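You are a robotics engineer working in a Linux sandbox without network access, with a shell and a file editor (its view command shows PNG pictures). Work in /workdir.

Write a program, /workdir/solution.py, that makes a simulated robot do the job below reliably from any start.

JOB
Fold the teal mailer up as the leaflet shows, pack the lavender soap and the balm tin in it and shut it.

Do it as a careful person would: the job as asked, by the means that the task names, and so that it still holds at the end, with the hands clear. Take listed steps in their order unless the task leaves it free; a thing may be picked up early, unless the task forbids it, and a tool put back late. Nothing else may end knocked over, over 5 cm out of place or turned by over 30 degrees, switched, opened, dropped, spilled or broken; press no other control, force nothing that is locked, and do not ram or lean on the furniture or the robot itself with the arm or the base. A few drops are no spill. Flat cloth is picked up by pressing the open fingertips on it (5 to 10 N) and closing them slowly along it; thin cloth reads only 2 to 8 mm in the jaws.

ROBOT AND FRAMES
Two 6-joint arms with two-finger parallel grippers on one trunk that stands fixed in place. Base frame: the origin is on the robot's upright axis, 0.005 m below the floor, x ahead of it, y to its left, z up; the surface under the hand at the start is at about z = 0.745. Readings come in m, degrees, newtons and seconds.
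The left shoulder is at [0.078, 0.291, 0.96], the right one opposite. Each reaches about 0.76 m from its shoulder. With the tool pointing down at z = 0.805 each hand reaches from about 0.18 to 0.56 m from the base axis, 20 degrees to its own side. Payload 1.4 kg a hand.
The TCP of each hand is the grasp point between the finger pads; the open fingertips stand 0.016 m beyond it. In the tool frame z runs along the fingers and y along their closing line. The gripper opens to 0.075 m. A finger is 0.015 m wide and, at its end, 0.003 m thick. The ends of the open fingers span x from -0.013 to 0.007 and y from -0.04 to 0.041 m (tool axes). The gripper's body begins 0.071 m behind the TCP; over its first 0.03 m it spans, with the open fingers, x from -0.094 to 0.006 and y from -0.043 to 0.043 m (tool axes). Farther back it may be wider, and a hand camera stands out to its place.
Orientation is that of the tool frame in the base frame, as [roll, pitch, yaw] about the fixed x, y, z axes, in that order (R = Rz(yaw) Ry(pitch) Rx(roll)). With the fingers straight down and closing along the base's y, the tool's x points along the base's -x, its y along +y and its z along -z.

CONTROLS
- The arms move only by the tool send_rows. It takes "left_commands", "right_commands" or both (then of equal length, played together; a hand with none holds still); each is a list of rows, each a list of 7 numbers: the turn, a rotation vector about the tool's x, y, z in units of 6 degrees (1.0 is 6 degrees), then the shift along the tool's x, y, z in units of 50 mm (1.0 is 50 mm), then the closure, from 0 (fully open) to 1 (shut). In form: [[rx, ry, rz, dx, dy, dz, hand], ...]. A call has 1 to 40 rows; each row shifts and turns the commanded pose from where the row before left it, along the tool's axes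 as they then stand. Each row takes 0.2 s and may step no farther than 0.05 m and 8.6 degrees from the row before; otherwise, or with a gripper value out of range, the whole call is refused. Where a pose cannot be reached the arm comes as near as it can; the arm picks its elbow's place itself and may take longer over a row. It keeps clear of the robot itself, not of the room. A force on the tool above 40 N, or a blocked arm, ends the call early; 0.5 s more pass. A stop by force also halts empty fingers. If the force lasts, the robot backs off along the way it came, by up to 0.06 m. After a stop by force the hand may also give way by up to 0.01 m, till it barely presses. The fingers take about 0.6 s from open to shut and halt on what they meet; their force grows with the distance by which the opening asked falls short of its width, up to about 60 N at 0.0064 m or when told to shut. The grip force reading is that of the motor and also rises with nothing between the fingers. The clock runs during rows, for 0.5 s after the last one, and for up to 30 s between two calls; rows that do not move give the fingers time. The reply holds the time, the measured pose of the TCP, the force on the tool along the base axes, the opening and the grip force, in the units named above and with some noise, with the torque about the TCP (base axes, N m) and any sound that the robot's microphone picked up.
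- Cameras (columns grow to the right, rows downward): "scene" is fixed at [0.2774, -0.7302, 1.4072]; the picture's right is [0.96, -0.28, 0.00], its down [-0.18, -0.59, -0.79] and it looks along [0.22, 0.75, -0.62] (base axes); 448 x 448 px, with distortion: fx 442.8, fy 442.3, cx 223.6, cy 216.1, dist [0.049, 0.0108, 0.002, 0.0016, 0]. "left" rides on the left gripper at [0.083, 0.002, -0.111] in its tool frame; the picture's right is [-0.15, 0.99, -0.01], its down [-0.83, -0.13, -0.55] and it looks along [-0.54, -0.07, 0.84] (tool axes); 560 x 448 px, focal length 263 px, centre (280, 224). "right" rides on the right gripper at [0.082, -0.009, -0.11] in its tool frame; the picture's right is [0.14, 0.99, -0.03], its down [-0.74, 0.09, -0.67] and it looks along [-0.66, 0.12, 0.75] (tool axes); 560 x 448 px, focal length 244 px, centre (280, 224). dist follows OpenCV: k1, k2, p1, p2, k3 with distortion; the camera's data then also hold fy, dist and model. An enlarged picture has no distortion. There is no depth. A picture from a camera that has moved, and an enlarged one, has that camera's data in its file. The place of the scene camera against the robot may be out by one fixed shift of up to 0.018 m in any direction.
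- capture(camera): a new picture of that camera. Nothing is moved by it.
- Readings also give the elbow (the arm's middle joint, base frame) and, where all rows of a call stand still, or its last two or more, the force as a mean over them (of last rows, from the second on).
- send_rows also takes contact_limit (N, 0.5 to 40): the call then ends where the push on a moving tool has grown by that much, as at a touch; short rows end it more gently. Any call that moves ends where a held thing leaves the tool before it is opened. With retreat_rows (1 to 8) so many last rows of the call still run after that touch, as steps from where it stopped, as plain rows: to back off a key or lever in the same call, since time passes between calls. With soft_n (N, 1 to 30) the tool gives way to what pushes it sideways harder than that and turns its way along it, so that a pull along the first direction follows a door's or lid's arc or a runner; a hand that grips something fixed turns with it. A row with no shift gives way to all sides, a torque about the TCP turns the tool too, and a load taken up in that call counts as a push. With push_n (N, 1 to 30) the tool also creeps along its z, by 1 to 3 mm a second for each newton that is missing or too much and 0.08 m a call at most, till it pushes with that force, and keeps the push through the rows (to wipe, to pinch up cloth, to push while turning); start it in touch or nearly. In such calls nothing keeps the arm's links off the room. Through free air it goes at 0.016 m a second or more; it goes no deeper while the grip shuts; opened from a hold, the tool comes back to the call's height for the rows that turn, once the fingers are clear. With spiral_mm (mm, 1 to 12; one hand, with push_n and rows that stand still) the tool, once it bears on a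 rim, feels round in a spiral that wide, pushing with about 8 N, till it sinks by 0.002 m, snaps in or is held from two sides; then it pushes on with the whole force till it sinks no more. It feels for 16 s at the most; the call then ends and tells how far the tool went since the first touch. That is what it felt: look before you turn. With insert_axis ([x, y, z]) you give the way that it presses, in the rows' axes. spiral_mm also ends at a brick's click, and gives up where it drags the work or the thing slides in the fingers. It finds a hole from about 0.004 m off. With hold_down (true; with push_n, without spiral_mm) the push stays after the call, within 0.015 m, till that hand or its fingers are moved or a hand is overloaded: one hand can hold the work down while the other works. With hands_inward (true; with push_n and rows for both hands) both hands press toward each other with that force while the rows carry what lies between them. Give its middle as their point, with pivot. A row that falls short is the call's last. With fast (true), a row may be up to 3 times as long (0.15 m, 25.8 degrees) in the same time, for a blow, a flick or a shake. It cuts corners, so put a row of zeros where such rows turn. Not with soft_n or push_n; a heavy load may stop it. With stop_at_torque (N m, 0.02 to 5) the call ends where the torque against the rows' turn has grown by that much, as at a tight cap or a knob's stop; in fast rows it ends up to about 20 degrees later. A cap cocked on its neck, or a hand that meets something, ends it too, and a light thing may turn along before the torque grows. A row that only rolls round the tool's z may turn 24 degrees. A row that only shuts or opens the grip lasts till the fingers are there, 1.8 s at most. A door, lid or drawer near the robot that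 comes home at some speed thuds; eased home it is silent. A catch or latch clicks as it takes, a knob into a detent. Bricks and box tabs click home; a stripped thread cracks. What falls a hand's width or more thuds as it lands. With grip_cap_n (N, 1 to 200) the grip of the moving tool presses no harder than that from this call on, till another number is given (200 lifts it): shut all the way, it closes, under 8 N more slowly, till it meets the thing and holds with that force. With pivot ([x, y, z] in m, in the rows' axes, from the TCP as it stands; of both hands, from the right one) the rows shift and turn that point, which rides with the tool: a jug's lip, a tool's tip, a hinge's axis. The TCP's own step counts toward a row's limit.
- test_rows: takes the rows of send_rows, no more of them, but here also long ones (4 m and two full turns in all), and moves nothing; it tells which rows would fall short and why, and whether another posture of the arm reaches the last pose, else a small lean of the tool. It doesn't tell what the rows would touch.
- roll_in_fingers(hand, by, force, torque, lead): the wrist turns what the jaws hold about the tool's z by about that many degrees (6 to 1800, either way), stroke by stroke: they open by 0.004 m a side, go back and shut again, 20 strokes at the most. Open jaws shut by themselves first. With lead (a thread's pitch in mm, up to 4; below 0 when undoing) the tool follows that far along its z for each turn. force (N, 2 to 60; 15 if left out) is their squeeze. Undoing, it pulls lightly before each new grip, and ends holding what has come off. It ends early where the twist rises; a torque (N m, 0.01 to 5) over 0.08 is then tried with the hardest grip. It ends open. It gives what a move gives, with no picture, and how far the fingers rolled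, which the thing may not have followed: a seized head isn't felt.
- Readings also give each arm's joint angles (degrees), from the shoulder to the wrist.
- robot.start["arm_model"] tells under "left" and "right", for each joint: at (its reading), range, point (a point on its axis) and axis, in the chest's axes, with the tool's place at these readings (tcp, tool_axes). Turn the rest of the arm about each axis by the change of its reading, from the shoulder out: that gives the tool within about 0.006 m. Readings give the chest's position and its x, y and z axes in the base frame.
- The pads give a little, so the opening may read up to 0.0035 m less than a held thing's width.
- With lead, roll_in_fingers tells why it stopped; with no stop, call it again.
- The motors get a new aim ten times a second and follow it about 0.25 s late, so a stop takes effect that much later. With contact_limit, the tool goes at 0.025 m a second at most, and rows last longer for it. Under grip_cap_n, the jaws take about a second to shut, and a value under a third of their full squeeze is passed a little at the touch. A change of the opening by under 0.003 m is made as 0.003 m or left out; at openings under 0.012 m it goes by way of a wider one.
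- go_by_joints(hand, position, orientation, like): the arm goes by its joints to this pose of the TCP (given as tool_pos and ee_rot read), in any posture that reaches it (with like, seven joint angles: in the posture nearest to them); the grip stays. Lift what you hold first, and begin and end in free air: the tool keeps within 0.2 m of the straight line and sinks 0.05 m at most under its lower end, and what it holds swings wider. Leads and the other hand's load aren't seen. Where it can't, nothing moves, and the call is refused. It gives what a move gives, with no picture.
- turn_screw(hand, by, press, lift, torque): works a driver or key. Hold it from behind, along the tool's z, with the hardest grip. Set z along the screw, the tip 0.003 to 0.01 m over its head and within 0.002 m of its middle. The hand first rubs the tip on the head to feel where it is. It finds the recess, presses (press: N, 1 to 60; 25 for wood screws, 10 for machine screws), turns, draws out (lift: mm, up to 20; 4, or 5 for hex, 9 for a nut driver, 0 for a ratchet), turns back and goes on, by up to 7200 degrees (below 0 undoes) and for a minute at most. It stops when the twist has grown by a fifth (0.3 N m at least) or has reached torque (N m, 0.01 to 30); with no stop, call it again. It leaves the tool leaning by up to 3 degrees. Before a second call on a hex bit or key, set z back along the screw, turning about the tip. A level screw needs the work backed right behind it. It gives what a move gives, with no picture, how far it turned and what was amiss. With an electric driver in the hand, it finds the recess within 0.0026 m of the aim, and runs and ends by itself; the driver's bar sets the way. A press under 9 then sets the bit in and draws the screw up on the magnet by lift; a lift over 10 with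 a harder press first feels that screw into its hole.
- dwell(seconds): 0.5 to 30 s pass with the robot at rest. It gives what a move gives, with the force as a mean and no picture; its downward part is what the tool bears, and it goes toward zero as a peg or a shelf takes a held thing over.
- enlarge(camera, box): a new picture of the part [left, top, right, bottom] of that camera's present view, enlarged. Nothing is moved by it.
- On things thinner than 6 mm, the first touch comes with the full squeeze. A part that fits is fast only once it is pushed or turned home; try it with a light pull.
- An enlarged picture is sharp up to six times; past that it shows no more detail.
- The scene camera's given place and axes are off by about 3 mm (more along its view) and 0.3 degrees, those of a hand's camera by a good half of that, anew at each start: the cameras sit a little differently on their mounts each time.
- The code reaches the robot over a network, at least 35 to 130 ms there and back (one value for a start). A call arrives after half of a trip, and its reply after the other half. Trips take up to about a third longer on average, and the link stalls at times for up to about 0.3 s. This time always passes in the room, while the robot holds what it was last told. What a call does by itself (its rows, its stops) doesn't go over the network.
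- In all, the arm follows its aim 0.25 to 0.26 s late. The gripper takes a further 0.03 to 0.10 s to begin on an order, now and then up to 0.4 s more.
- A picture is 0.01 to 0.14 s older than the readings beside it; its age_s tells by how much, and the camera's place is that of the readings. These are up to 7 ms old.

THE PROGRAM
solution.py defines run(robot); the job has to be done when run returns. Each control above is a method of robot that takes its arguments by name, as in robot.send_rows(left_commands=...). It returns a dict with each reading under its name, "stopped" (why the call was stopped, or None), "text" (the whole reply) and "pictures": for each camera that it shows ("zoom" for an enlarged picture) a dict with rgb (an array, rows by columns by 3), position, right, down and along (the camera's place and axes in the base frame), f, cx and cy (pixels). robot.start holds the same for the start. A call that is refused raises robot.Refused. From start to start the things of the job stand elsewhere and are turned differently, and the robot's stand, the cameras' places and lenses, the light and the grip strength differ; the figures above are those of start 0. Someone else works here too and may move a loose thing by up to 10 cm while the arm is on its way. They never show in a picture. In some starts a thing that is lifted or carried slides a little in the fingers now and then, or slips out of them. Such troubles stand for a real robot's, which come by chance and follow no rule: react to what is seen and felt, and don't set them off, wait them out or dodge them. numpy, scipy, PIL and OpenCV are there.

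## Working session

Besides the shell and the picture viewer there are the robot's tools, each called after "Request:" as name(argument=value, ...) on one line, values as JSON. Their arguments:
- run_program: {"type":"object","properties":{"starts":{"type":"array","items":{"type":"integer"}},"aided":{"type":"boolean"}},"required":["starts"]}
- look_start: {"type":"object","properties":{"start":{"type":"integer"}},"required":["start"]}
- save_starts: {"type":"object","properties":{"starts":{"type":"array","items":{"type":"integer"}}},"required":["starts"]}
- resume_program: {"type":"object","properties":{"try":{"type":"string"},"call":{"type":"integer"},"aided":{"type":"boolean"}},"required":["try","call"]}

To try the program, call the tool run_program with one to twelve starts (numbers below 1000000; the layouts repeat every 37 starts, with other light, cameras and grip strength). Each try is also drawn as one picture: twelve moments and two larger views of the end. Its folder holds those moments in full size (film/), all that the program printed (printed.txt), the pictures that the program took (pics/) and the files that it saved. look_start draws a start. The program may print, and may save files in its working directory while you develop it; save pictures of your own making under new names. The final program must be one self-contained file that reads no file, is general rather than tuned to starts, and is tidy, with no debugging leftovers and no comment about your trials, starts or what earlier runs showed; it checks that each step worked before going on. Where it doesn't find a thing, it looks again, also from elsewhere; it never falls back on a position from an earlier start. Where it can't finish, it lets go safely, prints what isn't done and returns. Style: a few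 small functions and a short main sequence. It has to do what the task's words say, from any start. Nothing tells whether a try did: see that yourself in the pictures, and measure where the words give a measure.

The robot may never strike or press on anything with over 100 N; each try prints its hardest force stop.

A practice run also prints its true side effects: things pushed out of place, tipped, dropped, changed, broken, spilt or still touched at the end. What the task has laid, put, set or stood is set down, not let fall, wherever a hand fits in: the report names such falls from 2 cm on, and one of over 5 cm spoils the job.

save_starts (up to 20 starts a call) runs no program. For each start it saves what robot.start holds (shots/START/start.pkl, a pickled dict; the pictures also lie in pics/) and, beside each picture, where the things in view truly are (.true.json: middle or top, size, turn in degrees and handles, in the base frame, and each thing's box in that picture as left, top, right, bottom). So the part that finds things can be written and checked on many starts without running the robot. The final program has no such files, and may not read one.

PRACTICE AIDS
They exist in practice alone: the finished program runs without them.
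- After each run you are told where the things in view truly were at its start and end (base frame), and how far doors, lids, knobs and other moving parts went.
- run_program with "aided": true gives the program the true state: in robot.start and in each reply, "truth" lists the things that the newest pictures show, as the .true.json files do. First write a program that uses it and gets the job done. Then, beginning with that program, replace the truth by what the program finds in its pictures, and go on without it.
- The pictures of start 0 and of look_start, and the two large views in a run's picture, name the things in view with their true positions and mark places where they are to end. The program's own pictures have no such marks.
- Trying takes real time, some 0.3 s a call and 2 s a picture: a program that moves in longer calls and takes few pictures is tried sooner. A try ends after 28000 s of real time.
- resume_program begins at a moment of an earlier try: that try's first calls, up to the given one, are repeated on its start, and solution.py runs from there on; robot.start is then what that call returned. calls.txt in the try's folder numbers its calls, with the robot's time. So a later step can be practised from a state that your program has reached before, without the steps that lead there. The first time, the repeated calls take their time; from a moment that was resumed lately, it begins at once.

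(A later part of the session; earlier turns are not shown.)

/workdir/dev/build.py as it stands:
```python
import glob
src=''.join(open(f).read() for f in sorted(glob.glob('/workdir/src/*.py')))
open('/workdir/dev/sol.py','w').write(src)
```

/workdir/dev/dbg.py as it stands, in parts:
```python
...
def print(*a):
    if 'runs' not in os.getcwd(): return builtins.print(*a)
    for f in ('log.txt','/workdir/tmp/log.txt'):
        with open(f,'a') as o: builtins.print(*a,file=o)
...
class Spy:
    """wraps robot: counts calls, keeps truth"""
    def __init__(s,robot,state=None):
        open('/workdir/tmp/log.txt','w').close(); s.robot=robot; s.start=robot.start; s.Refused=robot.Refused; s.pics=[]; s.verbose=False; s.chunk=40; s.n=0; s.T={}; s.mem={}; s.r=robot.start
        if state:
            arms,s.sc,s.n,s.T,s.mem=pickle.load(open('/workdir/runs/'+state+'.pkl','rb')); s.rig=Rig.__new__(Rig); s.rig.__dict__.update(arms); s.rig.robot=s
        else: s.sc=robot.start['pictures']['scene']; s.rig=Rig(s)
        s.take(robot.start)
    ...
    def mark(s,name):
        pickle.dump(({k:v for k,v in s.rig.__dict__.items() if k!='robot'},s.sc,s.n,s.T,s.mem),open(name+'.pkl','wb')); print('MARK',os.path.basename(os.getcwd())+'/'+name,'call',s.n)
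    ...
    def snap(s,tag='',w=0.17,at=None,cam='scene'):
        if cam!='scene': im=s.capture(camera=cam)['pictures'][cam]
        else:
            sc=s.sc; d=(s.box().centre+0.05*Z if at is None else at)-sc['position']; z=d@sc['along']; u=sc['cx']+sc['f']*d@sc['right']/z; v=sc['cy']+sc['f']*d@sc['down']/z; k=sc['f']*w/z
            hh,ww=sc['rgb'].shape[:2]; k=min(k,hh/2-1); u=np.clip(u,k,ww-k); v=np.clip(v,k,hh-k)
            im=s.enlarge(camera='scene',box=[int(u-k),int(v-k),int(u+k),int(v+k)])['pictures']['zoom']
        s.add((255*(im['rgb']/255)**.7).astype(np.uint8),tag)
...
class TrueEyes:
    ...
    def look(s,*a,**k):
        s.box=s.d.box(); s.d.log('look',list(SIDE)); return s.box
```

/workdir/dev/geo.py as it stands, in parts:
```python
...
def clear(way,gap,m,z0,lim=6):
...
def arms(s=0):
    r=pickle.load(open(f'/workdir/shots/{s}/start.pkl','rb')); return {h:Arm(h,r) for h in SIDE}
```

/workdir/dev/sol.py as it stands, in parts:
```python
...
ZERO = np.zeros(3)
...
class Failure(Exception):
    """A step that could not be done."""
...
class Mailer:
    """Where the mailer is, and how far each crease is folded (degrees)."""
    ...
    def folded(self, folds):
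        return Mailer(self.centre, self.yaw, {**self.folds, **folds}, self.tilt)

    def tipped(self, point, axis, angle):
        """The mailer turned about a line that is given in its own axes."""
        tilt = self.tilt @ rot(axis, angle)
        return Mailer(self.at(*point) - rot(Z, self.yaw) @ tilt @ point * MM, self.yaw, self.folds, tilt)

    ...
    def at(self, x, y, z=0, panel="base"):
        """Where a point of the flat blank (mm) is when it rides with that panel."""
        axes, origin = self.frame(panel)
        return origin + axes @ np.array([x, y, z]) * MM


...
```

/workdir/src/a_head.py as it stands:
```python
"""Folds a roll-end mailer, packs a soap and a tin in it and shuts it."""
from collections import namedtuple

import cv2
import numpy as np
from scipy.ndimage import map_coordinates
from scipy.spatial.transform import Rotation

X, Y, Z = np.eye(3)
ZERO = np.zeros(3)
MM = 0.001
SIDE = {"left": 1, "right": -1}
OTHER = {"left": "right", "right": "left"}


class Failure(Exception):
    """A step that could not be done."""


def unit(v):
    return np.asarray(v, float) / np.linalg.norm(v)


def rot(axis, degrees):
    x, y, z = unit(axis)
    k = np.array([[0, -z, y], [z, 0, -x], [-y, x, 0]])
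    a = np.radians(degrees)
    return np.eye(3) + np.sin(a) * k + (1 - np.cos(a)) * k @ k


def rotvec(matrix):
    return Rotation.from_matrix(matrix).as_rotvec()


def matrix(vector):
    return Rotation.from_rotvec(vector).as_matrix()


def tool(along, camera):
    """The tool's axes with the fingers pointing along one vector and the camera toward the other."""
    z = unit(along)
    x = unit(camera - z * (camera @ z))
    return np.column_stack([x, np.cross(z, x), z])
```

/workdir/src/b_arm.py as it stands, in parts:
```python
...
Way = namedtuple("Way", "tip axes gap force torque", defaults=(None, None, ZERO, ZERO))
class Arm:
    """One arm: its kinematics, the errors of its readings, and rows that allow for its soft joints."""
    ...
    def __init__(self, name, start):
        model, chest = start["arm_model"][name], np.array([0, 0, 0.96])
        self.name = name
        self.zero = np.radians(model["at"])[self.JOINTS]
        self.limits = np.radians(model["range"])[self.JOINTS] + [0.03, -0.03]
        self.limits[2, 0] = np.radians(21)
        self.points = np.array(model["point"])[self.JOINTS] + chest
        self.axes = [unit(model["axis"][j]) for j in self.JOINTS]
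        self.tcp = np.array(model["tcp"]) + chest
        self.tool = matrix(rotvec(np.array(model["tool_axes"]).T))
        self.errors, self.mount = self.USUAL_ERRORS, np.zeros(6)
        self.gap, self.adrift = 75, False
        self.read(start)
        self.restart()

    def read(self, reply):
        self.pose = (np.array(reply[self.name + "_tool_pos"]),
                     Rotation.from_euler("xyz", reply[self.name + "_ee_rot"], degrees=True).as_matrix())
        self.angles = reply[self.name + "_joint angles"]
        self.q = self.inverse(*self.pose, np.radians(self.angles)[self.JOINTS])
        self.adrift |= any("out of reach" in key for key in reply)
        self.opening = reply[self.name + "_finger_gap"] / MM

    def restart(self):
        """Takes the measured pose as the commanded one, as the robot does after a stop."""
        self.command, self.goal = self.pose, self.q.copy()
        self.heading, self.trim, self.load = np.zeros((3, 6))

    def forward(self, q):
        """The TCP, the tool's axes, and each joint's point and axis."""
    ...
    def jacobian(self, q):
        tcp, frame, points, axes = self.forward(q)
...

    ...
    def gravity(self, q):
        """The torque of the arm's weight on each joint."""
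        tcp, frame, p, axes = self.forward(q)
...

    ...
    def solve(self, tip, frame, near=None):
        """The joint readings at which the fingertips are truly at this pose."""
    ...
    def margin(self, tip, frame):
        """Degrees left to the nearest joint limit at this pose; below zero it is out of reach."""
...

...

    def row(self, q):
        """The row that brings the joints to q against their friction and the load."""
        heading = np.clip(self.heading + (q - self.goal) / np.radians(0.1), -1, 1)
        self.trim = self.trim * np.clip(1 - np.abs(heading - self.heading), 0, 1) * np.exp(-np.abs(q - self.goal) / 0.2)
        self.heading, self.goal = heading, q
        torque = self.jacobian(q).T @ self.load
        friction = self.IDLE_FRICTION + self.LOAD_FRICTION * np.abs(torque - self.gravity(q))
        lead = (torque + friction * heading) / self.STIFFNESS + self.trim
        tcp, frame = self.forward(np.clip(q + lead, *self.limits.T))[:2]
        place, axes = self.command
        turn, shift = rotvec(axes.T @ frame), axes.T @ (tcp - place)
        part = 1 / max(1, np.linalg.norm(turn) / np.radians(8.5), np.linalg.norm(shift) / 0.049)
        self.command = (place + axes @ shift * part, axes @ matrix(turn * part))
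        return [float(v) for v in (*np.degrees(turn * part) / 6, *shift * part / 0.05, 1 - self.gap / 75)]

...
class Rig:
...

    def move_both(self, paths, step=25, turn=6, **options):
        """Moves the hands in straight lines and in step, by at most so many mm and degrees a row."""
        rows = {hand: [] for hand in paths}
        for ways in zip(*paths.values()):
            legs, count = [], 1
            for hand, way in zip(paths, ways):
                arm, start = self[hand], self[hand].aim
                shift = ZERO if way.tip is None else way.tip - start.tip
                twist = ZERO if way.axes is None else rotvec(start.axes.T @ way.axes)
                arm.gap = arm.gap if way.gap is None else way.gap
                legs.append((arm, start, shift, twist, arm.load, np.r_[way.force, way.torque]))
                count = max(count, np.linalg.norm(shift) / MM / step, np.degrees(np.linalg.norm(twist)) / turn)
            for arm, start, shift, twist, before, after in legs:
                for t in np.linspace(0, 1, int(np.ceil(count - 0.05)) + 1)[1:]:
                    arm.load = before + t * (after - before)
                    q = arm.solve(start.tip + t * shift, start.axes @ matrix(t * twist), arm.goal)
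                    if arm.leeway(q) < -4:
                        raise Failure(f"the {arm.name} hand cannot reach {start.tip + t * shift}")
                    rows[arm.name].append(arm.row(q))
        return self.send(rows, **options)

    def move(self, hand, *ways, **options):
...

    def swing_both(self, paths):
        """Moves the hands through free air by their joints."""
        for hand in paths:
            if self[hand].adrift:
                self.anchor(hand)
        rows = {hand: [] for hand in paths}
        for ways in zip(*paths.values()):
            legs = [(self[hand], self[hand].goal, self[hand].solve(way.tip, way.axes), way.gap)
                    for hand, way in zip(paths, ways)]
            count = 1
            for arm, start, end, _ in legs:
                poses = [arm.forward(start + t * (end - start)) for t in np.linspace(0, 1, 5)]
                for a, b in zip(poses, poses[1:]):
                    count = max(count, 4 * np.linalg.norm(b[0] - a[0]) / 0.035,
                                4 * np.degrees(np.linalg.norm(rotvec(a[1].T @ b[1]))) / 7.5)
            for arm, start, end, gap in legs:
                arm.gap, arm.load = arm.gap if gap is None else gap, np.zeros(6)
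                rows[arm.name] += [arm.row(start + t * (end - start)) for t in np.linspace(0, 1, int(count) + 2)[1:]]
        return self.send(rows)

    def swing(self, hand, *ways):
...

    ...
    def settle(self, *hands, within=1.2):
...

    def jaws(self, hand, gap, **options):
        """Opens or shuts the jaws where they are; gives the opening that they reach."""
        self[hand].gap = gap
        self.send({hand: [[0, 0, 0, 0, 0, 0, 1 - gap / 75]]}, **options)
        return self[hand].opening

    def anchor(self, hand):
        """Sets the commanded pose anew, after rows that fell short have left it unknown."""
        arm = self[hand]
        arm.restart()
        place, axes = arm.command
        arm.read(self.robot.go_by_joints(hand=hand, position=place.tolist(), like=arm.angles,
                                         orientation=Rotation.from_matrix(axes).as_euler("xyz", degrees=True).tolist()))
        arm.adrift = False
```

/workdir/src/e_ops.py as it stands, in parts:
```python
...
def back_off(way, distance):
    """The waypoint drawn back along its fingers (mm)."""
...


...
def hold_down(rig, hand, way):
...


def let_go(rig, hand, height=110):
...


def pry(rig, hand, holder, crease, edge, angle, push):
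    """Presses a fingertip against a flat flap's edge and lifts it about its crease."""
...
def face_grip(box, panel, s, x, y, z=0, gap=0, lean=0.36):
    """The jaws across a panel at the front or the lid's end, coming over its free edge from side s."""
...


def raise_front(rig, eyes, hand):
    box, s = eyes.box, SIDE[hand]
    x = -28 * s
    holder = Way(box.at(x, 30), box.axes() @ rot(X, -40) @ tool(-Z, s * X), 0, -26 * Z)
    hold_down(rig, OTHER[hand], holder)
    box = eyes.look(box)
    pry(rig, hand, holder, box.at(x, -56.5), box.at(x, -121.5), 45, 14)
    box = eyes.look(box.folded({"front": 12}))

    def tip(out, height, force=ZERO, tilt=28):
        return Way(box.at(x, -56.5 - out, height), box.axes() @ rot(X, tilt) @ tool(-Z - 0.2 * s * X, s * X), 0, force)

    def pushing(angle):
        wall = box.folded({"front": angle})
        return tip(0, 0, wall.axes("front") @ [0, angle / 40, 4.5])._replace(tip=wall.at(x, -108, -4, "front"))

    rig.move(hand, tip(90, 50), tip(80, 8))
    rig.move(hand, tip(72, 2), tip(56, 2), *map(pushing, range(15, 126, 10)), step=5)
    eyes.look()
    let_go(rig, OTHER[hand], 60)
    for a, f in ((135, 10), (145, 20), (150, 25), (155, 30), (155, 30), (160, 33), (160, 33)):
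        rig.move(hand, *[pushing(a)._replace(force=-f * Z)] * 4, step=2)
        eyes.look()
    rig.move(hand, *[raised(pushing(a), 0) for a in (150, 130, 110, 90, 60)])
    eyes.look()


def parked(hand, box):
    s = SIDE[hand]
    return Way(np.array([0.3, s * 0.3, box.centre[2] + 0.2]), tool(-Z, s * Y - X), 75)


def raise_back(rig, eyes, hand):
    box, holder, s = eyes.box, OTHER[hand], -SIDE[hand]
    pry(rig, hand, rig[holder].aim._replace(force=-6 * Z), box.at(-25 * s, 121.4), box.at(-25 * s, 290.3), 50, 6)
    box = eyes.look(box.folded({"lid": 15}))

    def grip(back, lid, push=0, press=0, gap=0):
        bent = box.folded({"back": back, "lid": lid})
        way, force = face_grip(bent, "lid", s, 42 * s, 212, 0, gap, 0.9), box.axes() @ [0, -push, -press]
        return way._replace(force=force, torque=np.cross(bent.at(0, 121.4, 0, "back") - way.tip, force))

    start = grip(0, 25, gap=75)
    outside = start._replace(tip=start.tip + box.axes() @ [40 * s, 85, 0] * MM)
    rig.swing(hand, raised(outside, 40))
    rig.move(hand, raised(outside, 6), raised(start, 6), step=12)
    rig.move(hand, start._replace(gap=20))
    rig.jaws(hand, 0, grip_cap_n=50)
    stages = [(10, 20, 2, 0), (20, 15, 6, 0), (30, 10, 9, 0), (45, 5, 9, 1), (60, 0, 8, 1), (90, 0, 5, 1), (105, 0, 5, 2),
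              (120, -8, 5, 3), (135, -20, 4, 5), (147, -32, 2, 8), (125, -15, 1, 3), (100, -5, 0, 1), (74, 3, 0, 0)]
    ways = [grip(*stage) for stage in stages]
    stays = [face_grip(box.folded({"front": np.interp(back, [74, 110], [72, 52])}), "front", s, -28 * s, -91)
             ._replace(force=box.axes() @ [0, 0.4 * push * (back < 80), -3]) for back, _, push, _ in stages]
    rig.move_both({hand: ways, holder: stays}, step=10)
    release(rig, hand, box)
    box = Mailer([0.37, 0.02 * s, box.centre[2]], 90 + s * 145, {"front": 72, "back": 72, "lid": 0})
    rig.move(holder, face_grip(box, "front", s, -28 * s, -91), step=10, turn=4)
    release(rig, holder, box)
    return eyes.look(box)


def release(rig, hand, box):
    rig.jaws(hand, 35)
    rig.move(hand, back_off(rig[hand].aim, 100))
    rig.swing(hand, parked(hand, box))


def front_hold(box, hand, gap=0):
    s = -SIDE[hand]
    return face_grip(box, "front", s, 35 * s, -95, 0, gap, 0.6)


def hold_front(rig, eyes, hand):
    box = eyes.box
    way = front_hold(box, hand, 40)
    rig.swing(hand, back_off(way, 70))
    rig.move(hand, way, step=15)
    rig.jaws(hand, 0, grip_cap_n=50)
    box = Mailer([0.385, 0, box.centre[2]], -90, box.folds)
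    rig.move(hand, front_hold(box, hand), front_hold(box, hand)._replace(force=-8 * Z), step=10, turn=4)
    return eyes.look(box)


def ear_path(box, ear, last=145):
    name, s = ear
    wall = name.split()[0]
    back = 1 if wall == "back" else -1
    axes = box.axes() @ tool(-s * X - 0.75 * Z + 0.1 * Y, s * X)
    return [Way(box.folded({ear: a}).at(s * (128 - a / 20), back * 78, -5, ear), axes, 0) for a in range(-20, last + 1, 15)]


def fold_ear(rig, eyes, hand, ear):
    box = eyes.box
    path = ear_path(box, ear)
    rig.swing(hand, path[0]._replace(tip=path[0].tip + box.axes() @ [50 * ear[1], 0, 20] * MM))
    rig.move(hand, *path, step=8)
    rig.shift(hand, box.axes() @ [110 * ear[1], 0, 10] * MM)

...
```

```bash
cd /workdir; mkdir -p bak; cp -r src bak/src_055; python3 - <<'E'
import re
p='src/b_arm.py'; s=open(p).read()
s=s.replace('''        self.adrift |= any("out of reach" in key for key in reply)
        self.opening = reply[self.name + "_finger_gap"] / MM
''','''        self.opening = reply[self.name + "_finger_gap"] / MM
        self.force = np.array(reply[self.name + "_wrist_force"])
''')
s=s.replace('''        self.gap, self.adrift = 75, False
        self.read(start)
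        self.restart()
''','''        self.gap = 75
        self.read(start)
        self.give_in()
        self.command = self.pose
''')
s=s.replace('''    def restart(self):
        """Takes the measured pose as the commanded one, as the robot does after a stop."""
        self.command, self.goal = self.pose, self.q.copy()
''','''    def give_in(self):
        """Takes the measured pose as the goal."""
        self.wanted, self.goal = (*self.pose, self.gap), self.q.copy()
''')
a=s.index('    def row(self, q):'); b=s.index('    def move_both')
s=s[:a]+'''    def order(self, q):
        """The pose to command so that the joints get to q against their friction and the load."""
        heading = np.clip(self.heading + (q - self.goal) / np.radians(0.1), -1, 1)
        self.trim = self.trim * np.clip(1 - np.abs(heading - self.heading), 0, 1) * np.exp(-np.abs(q - self.goal) / 0.2)
        self.heading, self.goal = heading, q
        torque = self.jacobian(q).T @ self.load
        friction = self.IDLE_FRICTION + self.LOAD_FRICTION * np.abs(torque - self.gravity(q))
        lead = (torque + friction * heading) / self.STIFFNESS + self.trim
        self.wanted = (*self.forward(np.clip(q + lead, *self.limits.T))[:2], self.gap)
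        return self.wanted

    def nudge(self):
        """An order that takes up what the joints have stopped short of their goal."""
        miss = self.goal - self.q
        miss[0] -= np.radians(self.errors[6]) * self.heading[0]
        off = np.abs(miss) > np.radians(0.1)
        self.trim = np.where(off, np.where(np.sign(miss) == self.heading, self.trim + 0.8 * miss, 0), self.trim)
        self.heading = np.where(off, np.sign(miss), self.heading)
        return self.order(self.goal)

    def row(self, tcp, frame, gap):
        """The row toward an order, no longer than a row may be."""
        place, axes = self.command
        turn, shift = rotvec(axes.T @ frame), axes.T @ (tcp - place)
        part = 1 / max(1, np.linalg.norm(turn) / np.radians(8.5), np.linalg.norm(shift) / 0.049)
        self.command = (place + axes @ shift * part, axes @ matrix(turn * part))
        return [float(v) for v in (*np.degrees(turn * part) / 6, *shift * part / 0.05, 1 - gap / 75)]

    @property
    def behind(self):
        return not all(np.allclose(a, b) for a, b in zip(self.command, self.wanted))


class Rig:
    """Both arms, moved through waypoints."""

    def __init__(self, robot):
        self.robot, self.clicks = robot, 0
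        self.arms = {hand: Arm(hand, robot.start) for hand in SIDE}

    def __getitem__(self, hand):
        return self.arms[hand]

    def read(self, reply):
        for arm in self.arms.values():
            arm.read(reply)
        self.clicks += reply.get("heard", "").count("click")

    def play(self, orders, **options):
        """One call; gives why it ended early, if it did."""
        reply = self.robot.send_rows(**{hand + "_commands": [self[hand].row(*order) for order in some]
                                        for hand, some in orders.items()}, **options)
        self.read(reply)
        trouble = reply["stopped"] or next((str(reply[key]) for key in reply if "out of reach" in key), None)
        if trouble:
            self.anchor()
        return trouble

    def anchor(self):
        """Sets the commanded poses anew, after an early end has left them unknown."""
        for hand, arm in self.arms.items():
            place, axes = arm.command = arm.pose
            angles = Rotation.from_matrix(axes).as_euler("xyz", degrees=True)
            with suppress(self.robot.Refused):
                self.read(self.robot.go_by_joints(hand=hand, position=place.tolist(), orientation=angles.tolist(),
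                                                  like=arm.angles))

    def send(self, orders, **options):
        """Plays the orders, going on after harmless interruptions; tells whether they ran to their end."""
        setbacks = 0
        while orders and setbacks < 6:
            trouble = self.play({hand: some[:40] for hand, some in orders.items()}, **options)
            options, done = {}, 40
            if trouble:
                setbacks += 1
                row = re.search(r"row (\\d+)", trouble)
                if not row or "stopped" in trouble and "left the tool" not in trouble:
                    break
                done = int(row[1]) + (0 if "stopped" in trouble else setbacks)
            count = max(map(len, orders.values())) - done
            orders = {hand: orders.get(hand, [])[done:] or [arm.wanted] * max(count, 1)
                      for hand, arm in self.arms.items() if arm.behind or hand in orders and count > 0}
        for hand in orders:
            self[hand].give_in()
        return not orders

'''+s[b:]
s=s.replace('''        rows = {hand: [] for hand in paths}
        for ways in zip(*paths.values()):
            legs, count''','''        orders = {hand: [] for hand in paths}
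        for ways in zip(*paths.values()):
            legs, count''').replace('''                    rows[arm.name].append(arm.row(q))
        return self.send(rows, **options)''','''                    orders[arm.name].append(arm.order(q))
        return self.send(orders, **options)''')
s=s.replace('''        for hand in paths:
            if self[hand].adrift:
                self.anchor(hand)
        rows = {hand: [] for hand in paths}
''','''        orders = {hand: [] for hand in paths}
''').replace('''                rows[arm.name] += [arm.row(start + t * (end - start)) for t in np.linspace(0, 1, int(count) + 2)[1:]]
        return self.send(rows)''','''                orders[arm.name] += map(arm.order, np.linspace(start, end, int(count) + 2)[1:])
        return self.send(orders)''')
a=s.index('        self[hand].gap = gap\n')
s=s[:a]+'''        arm = self[hand]
        arm.gap, arm.wanted = gap, (*arm.wanted[:2], gap)
        self.send({hand: [arm.wanted]}, **options)
        return arm.opening
'''
open(p,'w').write(s)
p='src/a_head.py'; s=open(p).read()
s=s.replace('from collections import namedtuple\n','import re\nfrom collections import namedtuple\nfrom contextlib import suppress\n'); open(p,'w').write(s)
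p='src/e_ops.py'; s=open(p).read()
a=s.index('def raise_front'); b=s.index('def parked')
s=s[:a]+'''def raise_front(rig, eyes, hand):
    box, s = eyes.box, SIDE[hand]
    x = -28 * s
    holder = Way(box.at(x, 0), box.axes() @ rot(X, -40) @ tool(-Z, s * X), 0, -26 * Z)
    hold_down(rig, OTHER[hand], holder)
    box = eyes.look(box)
    pry(rig, hand, holder, box.at(x, -56.5), box.at(x, -121.5), 45, 14)
    box = eyes.look(box.folded({"front": 12}))
    grip = face_grip(box.folded({"front": 30}), "front", s, x, -91, 8, 30)

    def lower_tip(y, z):
        return Way(box.at(x + 8 * s, y + 7.5, z + 13), grip.axes, 30)

    rig.move(hand, lower_tip(-150, 50), lower_tip(-135, 6))
    rig.settle(hand)
    rig.move(hand, lower_tip(-128, 2), lower_tip(-108, 2), lower_tip(-100, 16), grip, step=6)
    rig.jaws(hand, 0, grip_cap_n=40)
    let_go(rig, OTHER[hand])
    rig.swing(OTHER[hand], parked(OTHER[hand], box))
    rig.move(hand, *[face_grip(box.folded({"front": a}), "front", s, x, -91)._replace(force=-4 * Z)
                     for a in (*range(35, 156, 10), *range(140, 79, -20))])
    box = Mailer([0.365, 0.045 * s, box.centre[2]], 90 + 103 * s, {"front": 72})
    rig.move(hand, face_grip(box, "front", s, x, -91), step=10, turn=4)
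    eyes.look(box)


'''+s[b:]
open(p,'w').write(s)
E
python3 dev/build.py
cat > tmp/t2.py <<'E'
import sys; sys.path.insert(0,'/workdir/dev')
from dbg import *
A=arms(0)
for x in (.37,.39):
  for B,L in ((90,0),(80,0),(72,0),(72,10)):
    box=Mailer([x,0,.747],-90,{'front':71,'back':B,'lid':L})
    w=face_grip(box,'lid',1,42,212,0,0,.9); print(x,B,L,round(A['right'].margin(w.tip,w.axes)),np.degrees(A['right'].solve(w.tip,w.axes)).round())
box=Mailer([.38,0,.747],-90,{'front':71,'back':85,'lid':0,('front ear',-1):65})
for k in (.1,.3,.5):
  print(k)
  for a in range(-20,146,30):
    e=('back ear',-1); b=box.folded({e:max(a,0)}); w=Way(box.folded({e:a}).at(-(128-a/20),78,-5,e),box.axes()@tool(X-.75*Z+k*Y,-X))
    print(a,round(A['left'].margin(w.tip,w.axes)),[c for c in clear(w,0,b,.745) if c[:2] not in('f1','F1')])
E
python3 tmp/t2.py
```

```text
0.37 90 0 45 [ 25.  25.  92.  41.  52. -58.]
0.37 80 0 26 [ 22.  40.  69.  60.  48. -61.]
0.37 72 0 6 [ 20.  57.  41.  80.  45. -63.]
0.37 72 10 29 [ 22.  39.  70.  58.  49. -61.]
0.39 90 0 42 [ 24.  29.  86.  44.  52. -60.]
0.39 80 0 22 [ 21.  45.  60.  65.  48. -62.]
0.39 72 0 -90 [ 19.  73.  10.  96.  45. -64.]
0.39 72 10 24 [ 21.  45.  61.  62.  48. -62.]
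0.1
-20 35 ['f-1:back ear- 5', 'F-1:back ear- 6', 'F-1:wing- -0', 'plate:wing- -4']
10 35 ['f-1:back ear- -4', 'F-1:back ear- 3', 'plate:wing- -2']
40 36 ['f-1:back ear- -4', 'F-1:back ear- 6', 'plate:wing- 0']
70 37 ['f-1:back ear- -1']
100 38 ['f-1:back ear- -0']
130 40 ['f-1:back ear- 1', 'plate:wing- -1']
0.3
-20 40 ['f-1:back ear- -4', 'F-1:back ear- -2', 'plate:wing- -7']
10 40 ['f-1:back ear- -4', 'F-1:back ear- 4']
40 37 ['f-1:back ear- -4', 'F-1:back ear- 5']
70 34 ['f-1:back ear- -3']
100 34 ['f-1:back ear- -0']
130 37 ['f-1:back ear- 1']
0.5
-20 37 ['f-1:back ear- -3', 'F-1:back ear- -3', 'plate:wing- 5']
10 32 ['f-1:back ear- -3']
40 27 ['f-1:back ear- -3', 'F-1:back ear- 6']
70 25 ['f-1:back ear- -4']
100 26 ['f-1:back ear- -0', 'F-1:front ear- 5']
130 29 ['f-1:back ear- 2', 'plate:front ear- -2']
```

```bash
cd /workdir; python3 - <<'E'
p='src/e_ops.py'; s=open(p).read()
a=s.index('    release(rig, hand, box)\n    box = Mailer([0.37')
s=s[:a].replace('(147, -32, 2, 8), (125, -15, 1, 3), (100, -5, 0, 1), (74, 3, 0, 0)]','(145, -34, 2, 8), (125, -15, 1, 3), (100, -5, 0, 1), (76, 10, 0, 0)]')+'''    release(rig, holder, box)
    eyes.look(box.folded({"back": 76, "lid": 10}))


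def release(rig, hand, box):
    rig.jaws(hand, 40)
    rig.move(hand, back_off(rig[hand].aim, 100))
    rig.swing(hand, parked(hand, box))


def lid_grip(box, hand, gap=0, force=ZERO):
    """The jaws over the lid's corner, with the lid's end of the mailer away from the robot."""
    s = -SIDE[hand]
    return face_grip(box, "lid", s, 42 * s, 212, 0, gap, 0.9)._replace(force=box.axes() @ force)


def take_lid(rig, eyes, hand):
    way = lid_grip(eyes.box, hand, 60)
    rig.swing(hand, back_off(way, 110))
    rig.move(hand, way, step=15)
    rig.jaws(hand, 0, grip_cap_n=50)


def square_up(rig, eyes, hand):
    """Carries the mailer by its lid to the working place."""
    box = Mailer([0.385, 0, eyes.box.centre[2]], -90, {**eyes.box.folds, "back": 80, "lid": 5})
    rig.move(hand, lid_grip(box, hand), step=10, turn=4)
    rig.settle(hand)
    rig.move(hand, lid_grip(box, hand, force=-8 * Z))
    return eyes.look(box)


def leave_lid(rig, eyes, hand):
    box = eyes.box
    rig.move(hand, lid_grip(box.folded({"back": 80, "lid": 35}), hand, force=-6 * Z),
             lid_grip(box.folded({"back": 74, "lid": 16}), hand), step=10)
    release(rig, hand, box)
    eyes.look(box.folded({"back": 72, "lid": 14}))


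def fold_ears(rig, eyes, hand):
    box, s = eyes.box, -SIDE[hand]

    def finger(tip, turn=0):
        return Way(tip, box.axes() @ tool(-s * X - 0.65 * Z + (0.1 + turn / 450) * Y, s * X), 0)

    for wall, y in (("front", -95), ("back", 95)):
        ear = (wall + " ear", s)
        path = [finger(box.folded({ear: a}).at(s * (128 - a / 20), y, -5, ear), a) for a in range(-20, 146, 15)]
        rig.swing(hand, finger(path[0].tip + box.axes() @ [50 * s, 0, 20] * MM))
        rig.move(hand, *path, step=8)
        rig.shift(hand, box.axes() @ [120 * s, 0, 10] * MM)
        box = box.folded({ear: 66})
        if wall == "front":
            push = [finger(box.folded({wall: a}).at(x * s, -106, -4, wall), 90)
                    for x, a in ((170, 35), (70, 35), (70, 60), (70, 85), (70, 45), (170, 45))]
            rig.move(hand, *push, step=12)
    eyes.look(box)


def side_way(box, s, out, height, tilt, gap, lean=45, press=0):
    """The jaws across a side wall, with the inner fingertip so far out from its foot and so high (mm)."""
    upright = box.axes() @ rot(Y, s * tilt)
    tip = box.at(s * (88.3 + out), 25, height) + upright @ X * s * gap / 2 * MM
    return Way(tip, upright @ rot(X, lean) @ tool(-Z, -Y), gap, -press * Z)


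def roll_over(rig, box, hand, lifted, held):
    """Slips a finger under a side that the other hand lifts, and rolls it up and over the ears."""
    s, holder = -SIDE[hand], OTHER[hand]
    rig.move(holder, lifted, step=10)
    rig.swing(hand, side_way(box, s, 170, 70, 50, 0, 25))
    rig.move(hand, side_way(box, s, 155, 7, 50, 0, 25))
    rig.settle(hand)
    rig.move(hand, side_way(box, s, 150, 5, 50, 0, 25), side_way(box, s, 115, 5, 50, 0, 25), step=8)
    rig.move(holder, held._replace(force=ZERO), held, step=10)
    arc = [side_way(box, s, 113 * np.cos(np.radians(a)), 113 * np.sin(np.radians(a)), np.interp(a, [45, 85], [50, 25]), 0,
                    np.interp(a, [15, 45], [25, 45])) for a in range(15, 106, 10)]
    opening = [side_way(box, s, -29, 109, 25, gap) for gap in range(5, 76, 5)]
    rig.move(hand, *arc, *opening, step=10)
    rig.move(hand, *[side_way(box, s, *stage) for stage in (
        (-42, 97, 25, 75), (-50, 85, 25, 75), (-53, 72, 25, 68), (-53, 60, 22, 62), (-51, 50, 18, 58), (-45, 40, 13, 50),
        (-38, 30, 8, 42))], step=4)


def pinch_side(rig, box, hand):
    """Squeezes the inner wall against the outer one, following the jaws as they shut."""
    gap = rig.jaws(hand, 0, grip_cap_n=60)
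    for _ in range(20):
        rig.move(hand, *[side_way(box, -SIDE[hand], 1.5 - gap, 24, (gap - 9) / 5, gap, press=8)._replace(gap=0)] * 6, step=4)
        if gap < 11:
            return
        gap = rig[hand].opening
    raise Failure("an inner side wall does not roll down")


def press_ridge(rig, box, hand):
    """Presses the rolled wall down with the palm, the jaws loose around it, till its tabs click."""
    rig.jaws(hand, 15)
    for press in (4, 10, 15, 20, 20):
        way = side_way(box, -SIDE[hand], -9.5, 15, 0, 12, press=press)
        rig.move(hand, *[way._replace(torque=np.cross(-0.08 * way.axes[:, 2], way.force))] * 5, step=3)
        if rig.clicks:
            break
    rig.move(hand, side_way(box, -SIDE[hand], -9.5, 24, 0, 12), step=4)
    if not rig.clicks:
        raise Failure("the tabs of a side wall do not click")


def first_side(rig, eyes, hand):
    box, s, holder = eyes.box.folded({"back": 90, "lid": -4}), -SIDE[hand], OTHER[hand]
    rig.clicks = 0
    roll_over(rig, box, hand, lid_grip(box.folded({"back": 72}).tipped(-56.5 * Y, X, 18), holder),
              lid_grip(box, holder, force=np.array([0, -1.5, -10])))
    pinch_side(rig, box, hand)
    rig.jaws(hand, 0, grip_cap_n=20)
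    rig.move(holder, rig[holder].now)
    release(rig, holder, box)
    box = eyes.look(box)

    def push(angle, depth, force=0):
        way = face_grip(box.folded({"front": angle}), "front", -s, -30 * s, -108, depth, 0, 1)
        return way._replace(force=force * box.axes() @ Y)

    rig.swing(holder, back_off(push(80, -20), 60))
    rig.move(holder, push(80, -20), push(80, -10))
    rig.move(holder, push(82, -4), push(92, -4, 2), *[push(92, -4, 4)] * 4, push(92, -4, 1), step=2)
    press_ridge(rig, box, hand)
    rig.move(holder, push(80, -20), back_off(push(80, -20), 100))
    eyes.look(box)


def second_side(rig, eyes, hand):
    box, s, holder = eyes.box, -SIDE[hand], OTHER[hand]

    def hold(box, press=0):
        return side_way(box, -s, -3.4, 24, 0, 0, press=press)

    rig.jaws(holder, 0, grip_cap_n=40)
    box = Mailer([0.385, 0, box.centre[2]], -90, box.folds)
    rig.move(holder, hold(box), step=8)
    box = eyes.look(box)
    rig.clicks = 0
    roll_over(rig, box, hand, hold(box.tipped(-90 * s * X, -s * Y, 6)), hold(box, 8))
    pinch_side(rig, box, hand)
    press_ridge(rig, box, hand)
    eyes.look(box)
'''
open(p,'w').write(s)
E
python3 dev/build.py
python3 - <<'E'
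p='/workdir/dev/dbg.py'; s=open(p).read()
s=s.replace("s.rig.robot=s\n","s.rig.robot=s; s.rig.__dict__.setdefault('clicks',0); [a.__dict__.setdefault('wanted',(*a.command,a.gap)) for a in s.rig.arms.values()]\n")
s+='''
def trace(d,*names,chunk=40,snap=False):
    """verbose logging inside these functions of sol"""
    for n in names:
        def w(*a,f=getattr(sol,n),n=n,**k):
            old=d.verbose,d.chunk; d.verbose,d.chunk=True,chunk; print('>',n)
            try: return f(*a,**k)
            finally:
                d.verbose,d.chunk=old
                if snap: d.snap(n)
        setattr(sol,n,w)
'''
open(p,'w').write(s)
E
cat > solution.py <<'E'
import sys; sys.path.insert(0,'/workdir/dev')
from dbg import *
def run(robot):
    d=Spy(robot,'034_start0/a'); rig=d.rig; eyes=TrueEyes(d)
    raise_front(rig,eyes,'left'); d.mark('a')
    raise_back(rig,eyes,'right'); d.mark('b')
    square_up(rig,eyes,'right'); fold_ears(rig,eyes,'left'); leave_lid(rig,eyes,'right'); d.snap(); d.mark('c')
    rig.swing('left',parked('left',eyes.box)); take_lid(rig,eyes,'left'); square_up(rig,eyes,'left'); fold_ears(rig,eyes,'right'); d.snap(); d.mark('d')
    trace(d,'roll_over','pinch_side','press_ridge',chunk=12,snap=True)
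    first_side(rig,eyes,'right'); d.mark('e')
    second_side(rig,eyes,'left'); d.mark('f')
E
```

```text
(no output)
```

Request:
resume_program(try="034_start0", call=104, aided=true)

```text
start 0: the program crashed; ended at 349 s after 61 calls; force stops 1, the hardest at 40 N; side effects: none; picture: runs/056_start0/film.png
truly, at the start (base frame, m): teal mailer middle [0.424, 0.087, 0.747], turned 111.0 degrees; lavender soap middle [0.304, -0.266, 0.756], turned 176.0 degrees; teal mailer inside top [0.421, 0.086, 0.748], turned 111.0 degrees; balm tin middle [0.436, 0.391, 0.754], turned -72.0 degrees; teal mailer right back ear middle [0.304, 0.159, 0.747], turned to 0.0 degrees (shut 90.0, open 0.0); teal mailer right lid wing middle [0.224, 0.119, 0.747], turned to 0.0 degrees (shut 90.0, open 0.0); teal mailer right outer wall middle [0.382, 0.201, 0.747], turned to -0.0 degrees (shut 90.0, open 0.0); teal mailer right wall top middle [0.369, 0.234, 0.747], turned to 0.0 degrees (shut 90.0, open 0.0); teal mailer back wall middle [0.341, 0.056, 0.747], turned to -0.0 degrees (shut 90.0, open 0.0); teal mailer left lid wing middle [0.295, -0.07, 0.747], turned to 0.0 degrees (shut 90.0, open 0.0); teal mailer right inner wall middle [0.357, 0.267, 0.747], turned to 0.0 degrees (shut 90.0, open 0.0); teal mailer lid middle [0.259, 0.025, 0.747], turned to -0.0 degrees (shut 90.0, open 0.0); teal mailer tuck flap middle [0.181, -0.005, 0.747], turned to -0.0 degrees (shut 90.0, open 0.0); teal mailer left back ear middle [0.381, -0.047, 0.747], turned to 0.0 degrees (shut 90.0, open 0.0); teal mailer right front ear middle [0.468, 0.221, 0.747], turned to -0.0 degrees (shut 90.0, open 0.0); teal mailer front wall middle [0.507, 0.119,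 0.747], turned to 0.0 degrees (shut 90.0, open 0.0)
truly, at the end (base frame, m): teal mailer middle [0.388, -0.007, 0.747], turned -91.0 degrees; lavender soap middle [0.475, -0.416, 0.756], turned 143.0 degrees; teal mailer inside top [0.392, -0.007, 0.748], turned -91.0 degrees; balm tin middle [0.436, 0.391, 0.754], turned -72.0 degrees; teal mailer left lid wing middle [0.496, 0.093, 0.856], turned to 0.6 degrees (shut 90.0, open 0.0); teal mailer left back ear middle [0.439, 0.088, 0.785], turned to 65.8 degrees (shut 90.0, open 0.0); teal mailer lid middle [0.495, -0.008, 0.856], turned to 4.1 degrees (shut 90.0, open 0.0); teal mailer tuck flap middle [0.527, -0.008, 0.933], turned to 0.1 degrees (shut 90.0, open 0.0); teal mailer back wall middle [0.459, -0.008, 0.776], turned to 63.2 degrees (shut 90.0, open 0.0); teal mailer left outer wall middle [0.389, 0.114, 0.747], turned to 0.2 degrees (shut 90.0, open 0.0); teal mailer left wall top middle [0.389, 0.15, 0.747], turned to 0.1 degrees (shut 90.0, open 0.0); teal mailer left inner wall middle [0.39, 0.185, 0.747], turned to 0.1 degrees (shut 90.0, open 0.0); teal mailer right lid wing middle [0.494, -0.109, 0.856], turned to 0.0 degrees (shut 90.0, open 0.0); teal mailer left front ear middle [0.325, 0.104, 0.777], turned to 5.4 degrees (shut 90.0, open 0.0); teal mailer right inner wall middle [0.386, -0.199, 0.747], turned to 0.0 degrees (shut 90.0, open 0.0); teal mailer right front ear middle [0.32, -0.116, 0.776], turned to -0.8 degrees (shut 90.0, open 0.0)
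truly, parts that move: teal mailer right back ear turns from 90 (shut) to 0 (open) degrees: 0 at the start, -1.4 to 0.1 on the way, -1.4 at the end; teal mailer right lid wing turns from 90 (shut) to 0 (open) degrees: 0 at the start, 0 to 0 on the way, 0 at the end; teal mailer right outer wall turns from 90 (shut) to 0 (open) degrees: -0 at the start, -0 to 0.6 on the way, 0.2 at the end; teal mailer right wall top turns from 90 (shut) to 0 (open) degrees: 0 at the start, 0 to 0.1 on the way, 0.1 at the end; teal mailer back wall turns from 90 (shut) to 0 (open) degrees: -0 at the start, -1 to 106.5 on the way, 63.2 at the end; teal mailer left lid wing turns from 90 (shut) to 0 (open) degrees: 0 at the start, 0 to 0.6 on the way, 0.6 at the end; teal mailer right inner wall turns from 90 (shut) to 0 (open) degrees: 0 at the start, 0 to 0 on the way, 0 at the end; teal mailer lid turns from 90 (shut) to 0 (open) degrees: -0 at the start, -5.2 to 47.1 on the way, 4.1 at the end
Traceback (most recent call last):
  File "solution.py", line 8, in run
    rig.swing('left',parked('left',eyes.box)); take_lid(rig,eyes,'left'); square_up(rig,eyes,'left'); fold_ears(rig,eyes,'right'); d.snap(); d.mark('d')
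                                               ~~~~~~~~^^^^^^^^^^^^^^^^^
  File "/workdir/dev/sol.py", line 553, in take_lid
    rig.move(hand, way, step=15)
    ~~~~~~~~^^^^^^^^^^^^^^^^^^^^
  File "/workdir/dev/sol.py", line 275, in move
    return self.move_both({hand: ways}, **options)
           ~~~~~~~~~~~~~~^^^^^^^^^^^^^^^^^^^^^^^^^
  File "/workdir/dev/sol.py", line 270, in move_both
    raise Failure(f"the {arm.name} hand cannot reach {start.tip + t * shift}")
sol.Failure: the left hand cannot reach [0.5 0.1 0.9]
```

```bash
cd /workdir; cat tmp/log.txt
```

```text
[110] look box[372 75 747] y164 t0 l[84 -95 92] e[0 -1 1] f[0 0 -1] g0.0 r[-14 7 -10] e[14 6 -10] f[0 1 24] g0.0 
[118] look box[372 74 747] y164 t0 l[-22 -127 55] e[6 -4 -4] f[-1 0 0] g0.0 r[-17 3 -6] e[11 3 -6] f[0 7 26] g0.0 F15
[127] look box[371 47 747] y-168 t0 l[-22 -66 34] e[-2 1 1] f[-1 0 1] g2.3 r[142 326 200] e[1 1 0] f[-1 0 1] g74.5 F71
MARK 056_start0/a call 127
[136] look box[372 47 747] y-167 t0 l[-22 -66 34] e[-1 1 1] f[-1 -1 5] g2.3 r[-23 257 147] e[-2 7 -1] f[-1 0 -1] g0.0 F72 L16
[145] look box[375 48 748] y-166 t1 l[13 -263 198] e[-1 -1 -1] f[1 -2 -1] g75.1 r[37 77 157] e[-9 -2 5] f[-1 -1 0] g2.0 F70 B80 L4
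MARK 056_start0/b call 145
[150] look box[385 -8 750] y-89 t2 l[-311 -81 195] e[-2 -1 -2] f[1 -3 0] g75.1 r[33 79 152] e[-2 4 0] f[3 -1 8] g2.0 F70 B74 L11
[157] look box[386 -4 748] y-90 t1 l[-178 37 54] e[-2 -1 -2] f[0 1 -2] g0.0 r[36 83 150] e[-1 9 -4] f[2 -1 5] g2.0 F73 B70 L16 fe-5 be-66
[161] look box[388 -7 747] y-91 t0 l[-179 33 55] e[-1 -2 -1] f[0 0 -1] g0.0 r[293 -87 199] e[-1 -2 -2] f[-1 1 0] g75.1 F72 B63 L4 fe-5 be-66
MARK 056_start0/c call 162
```

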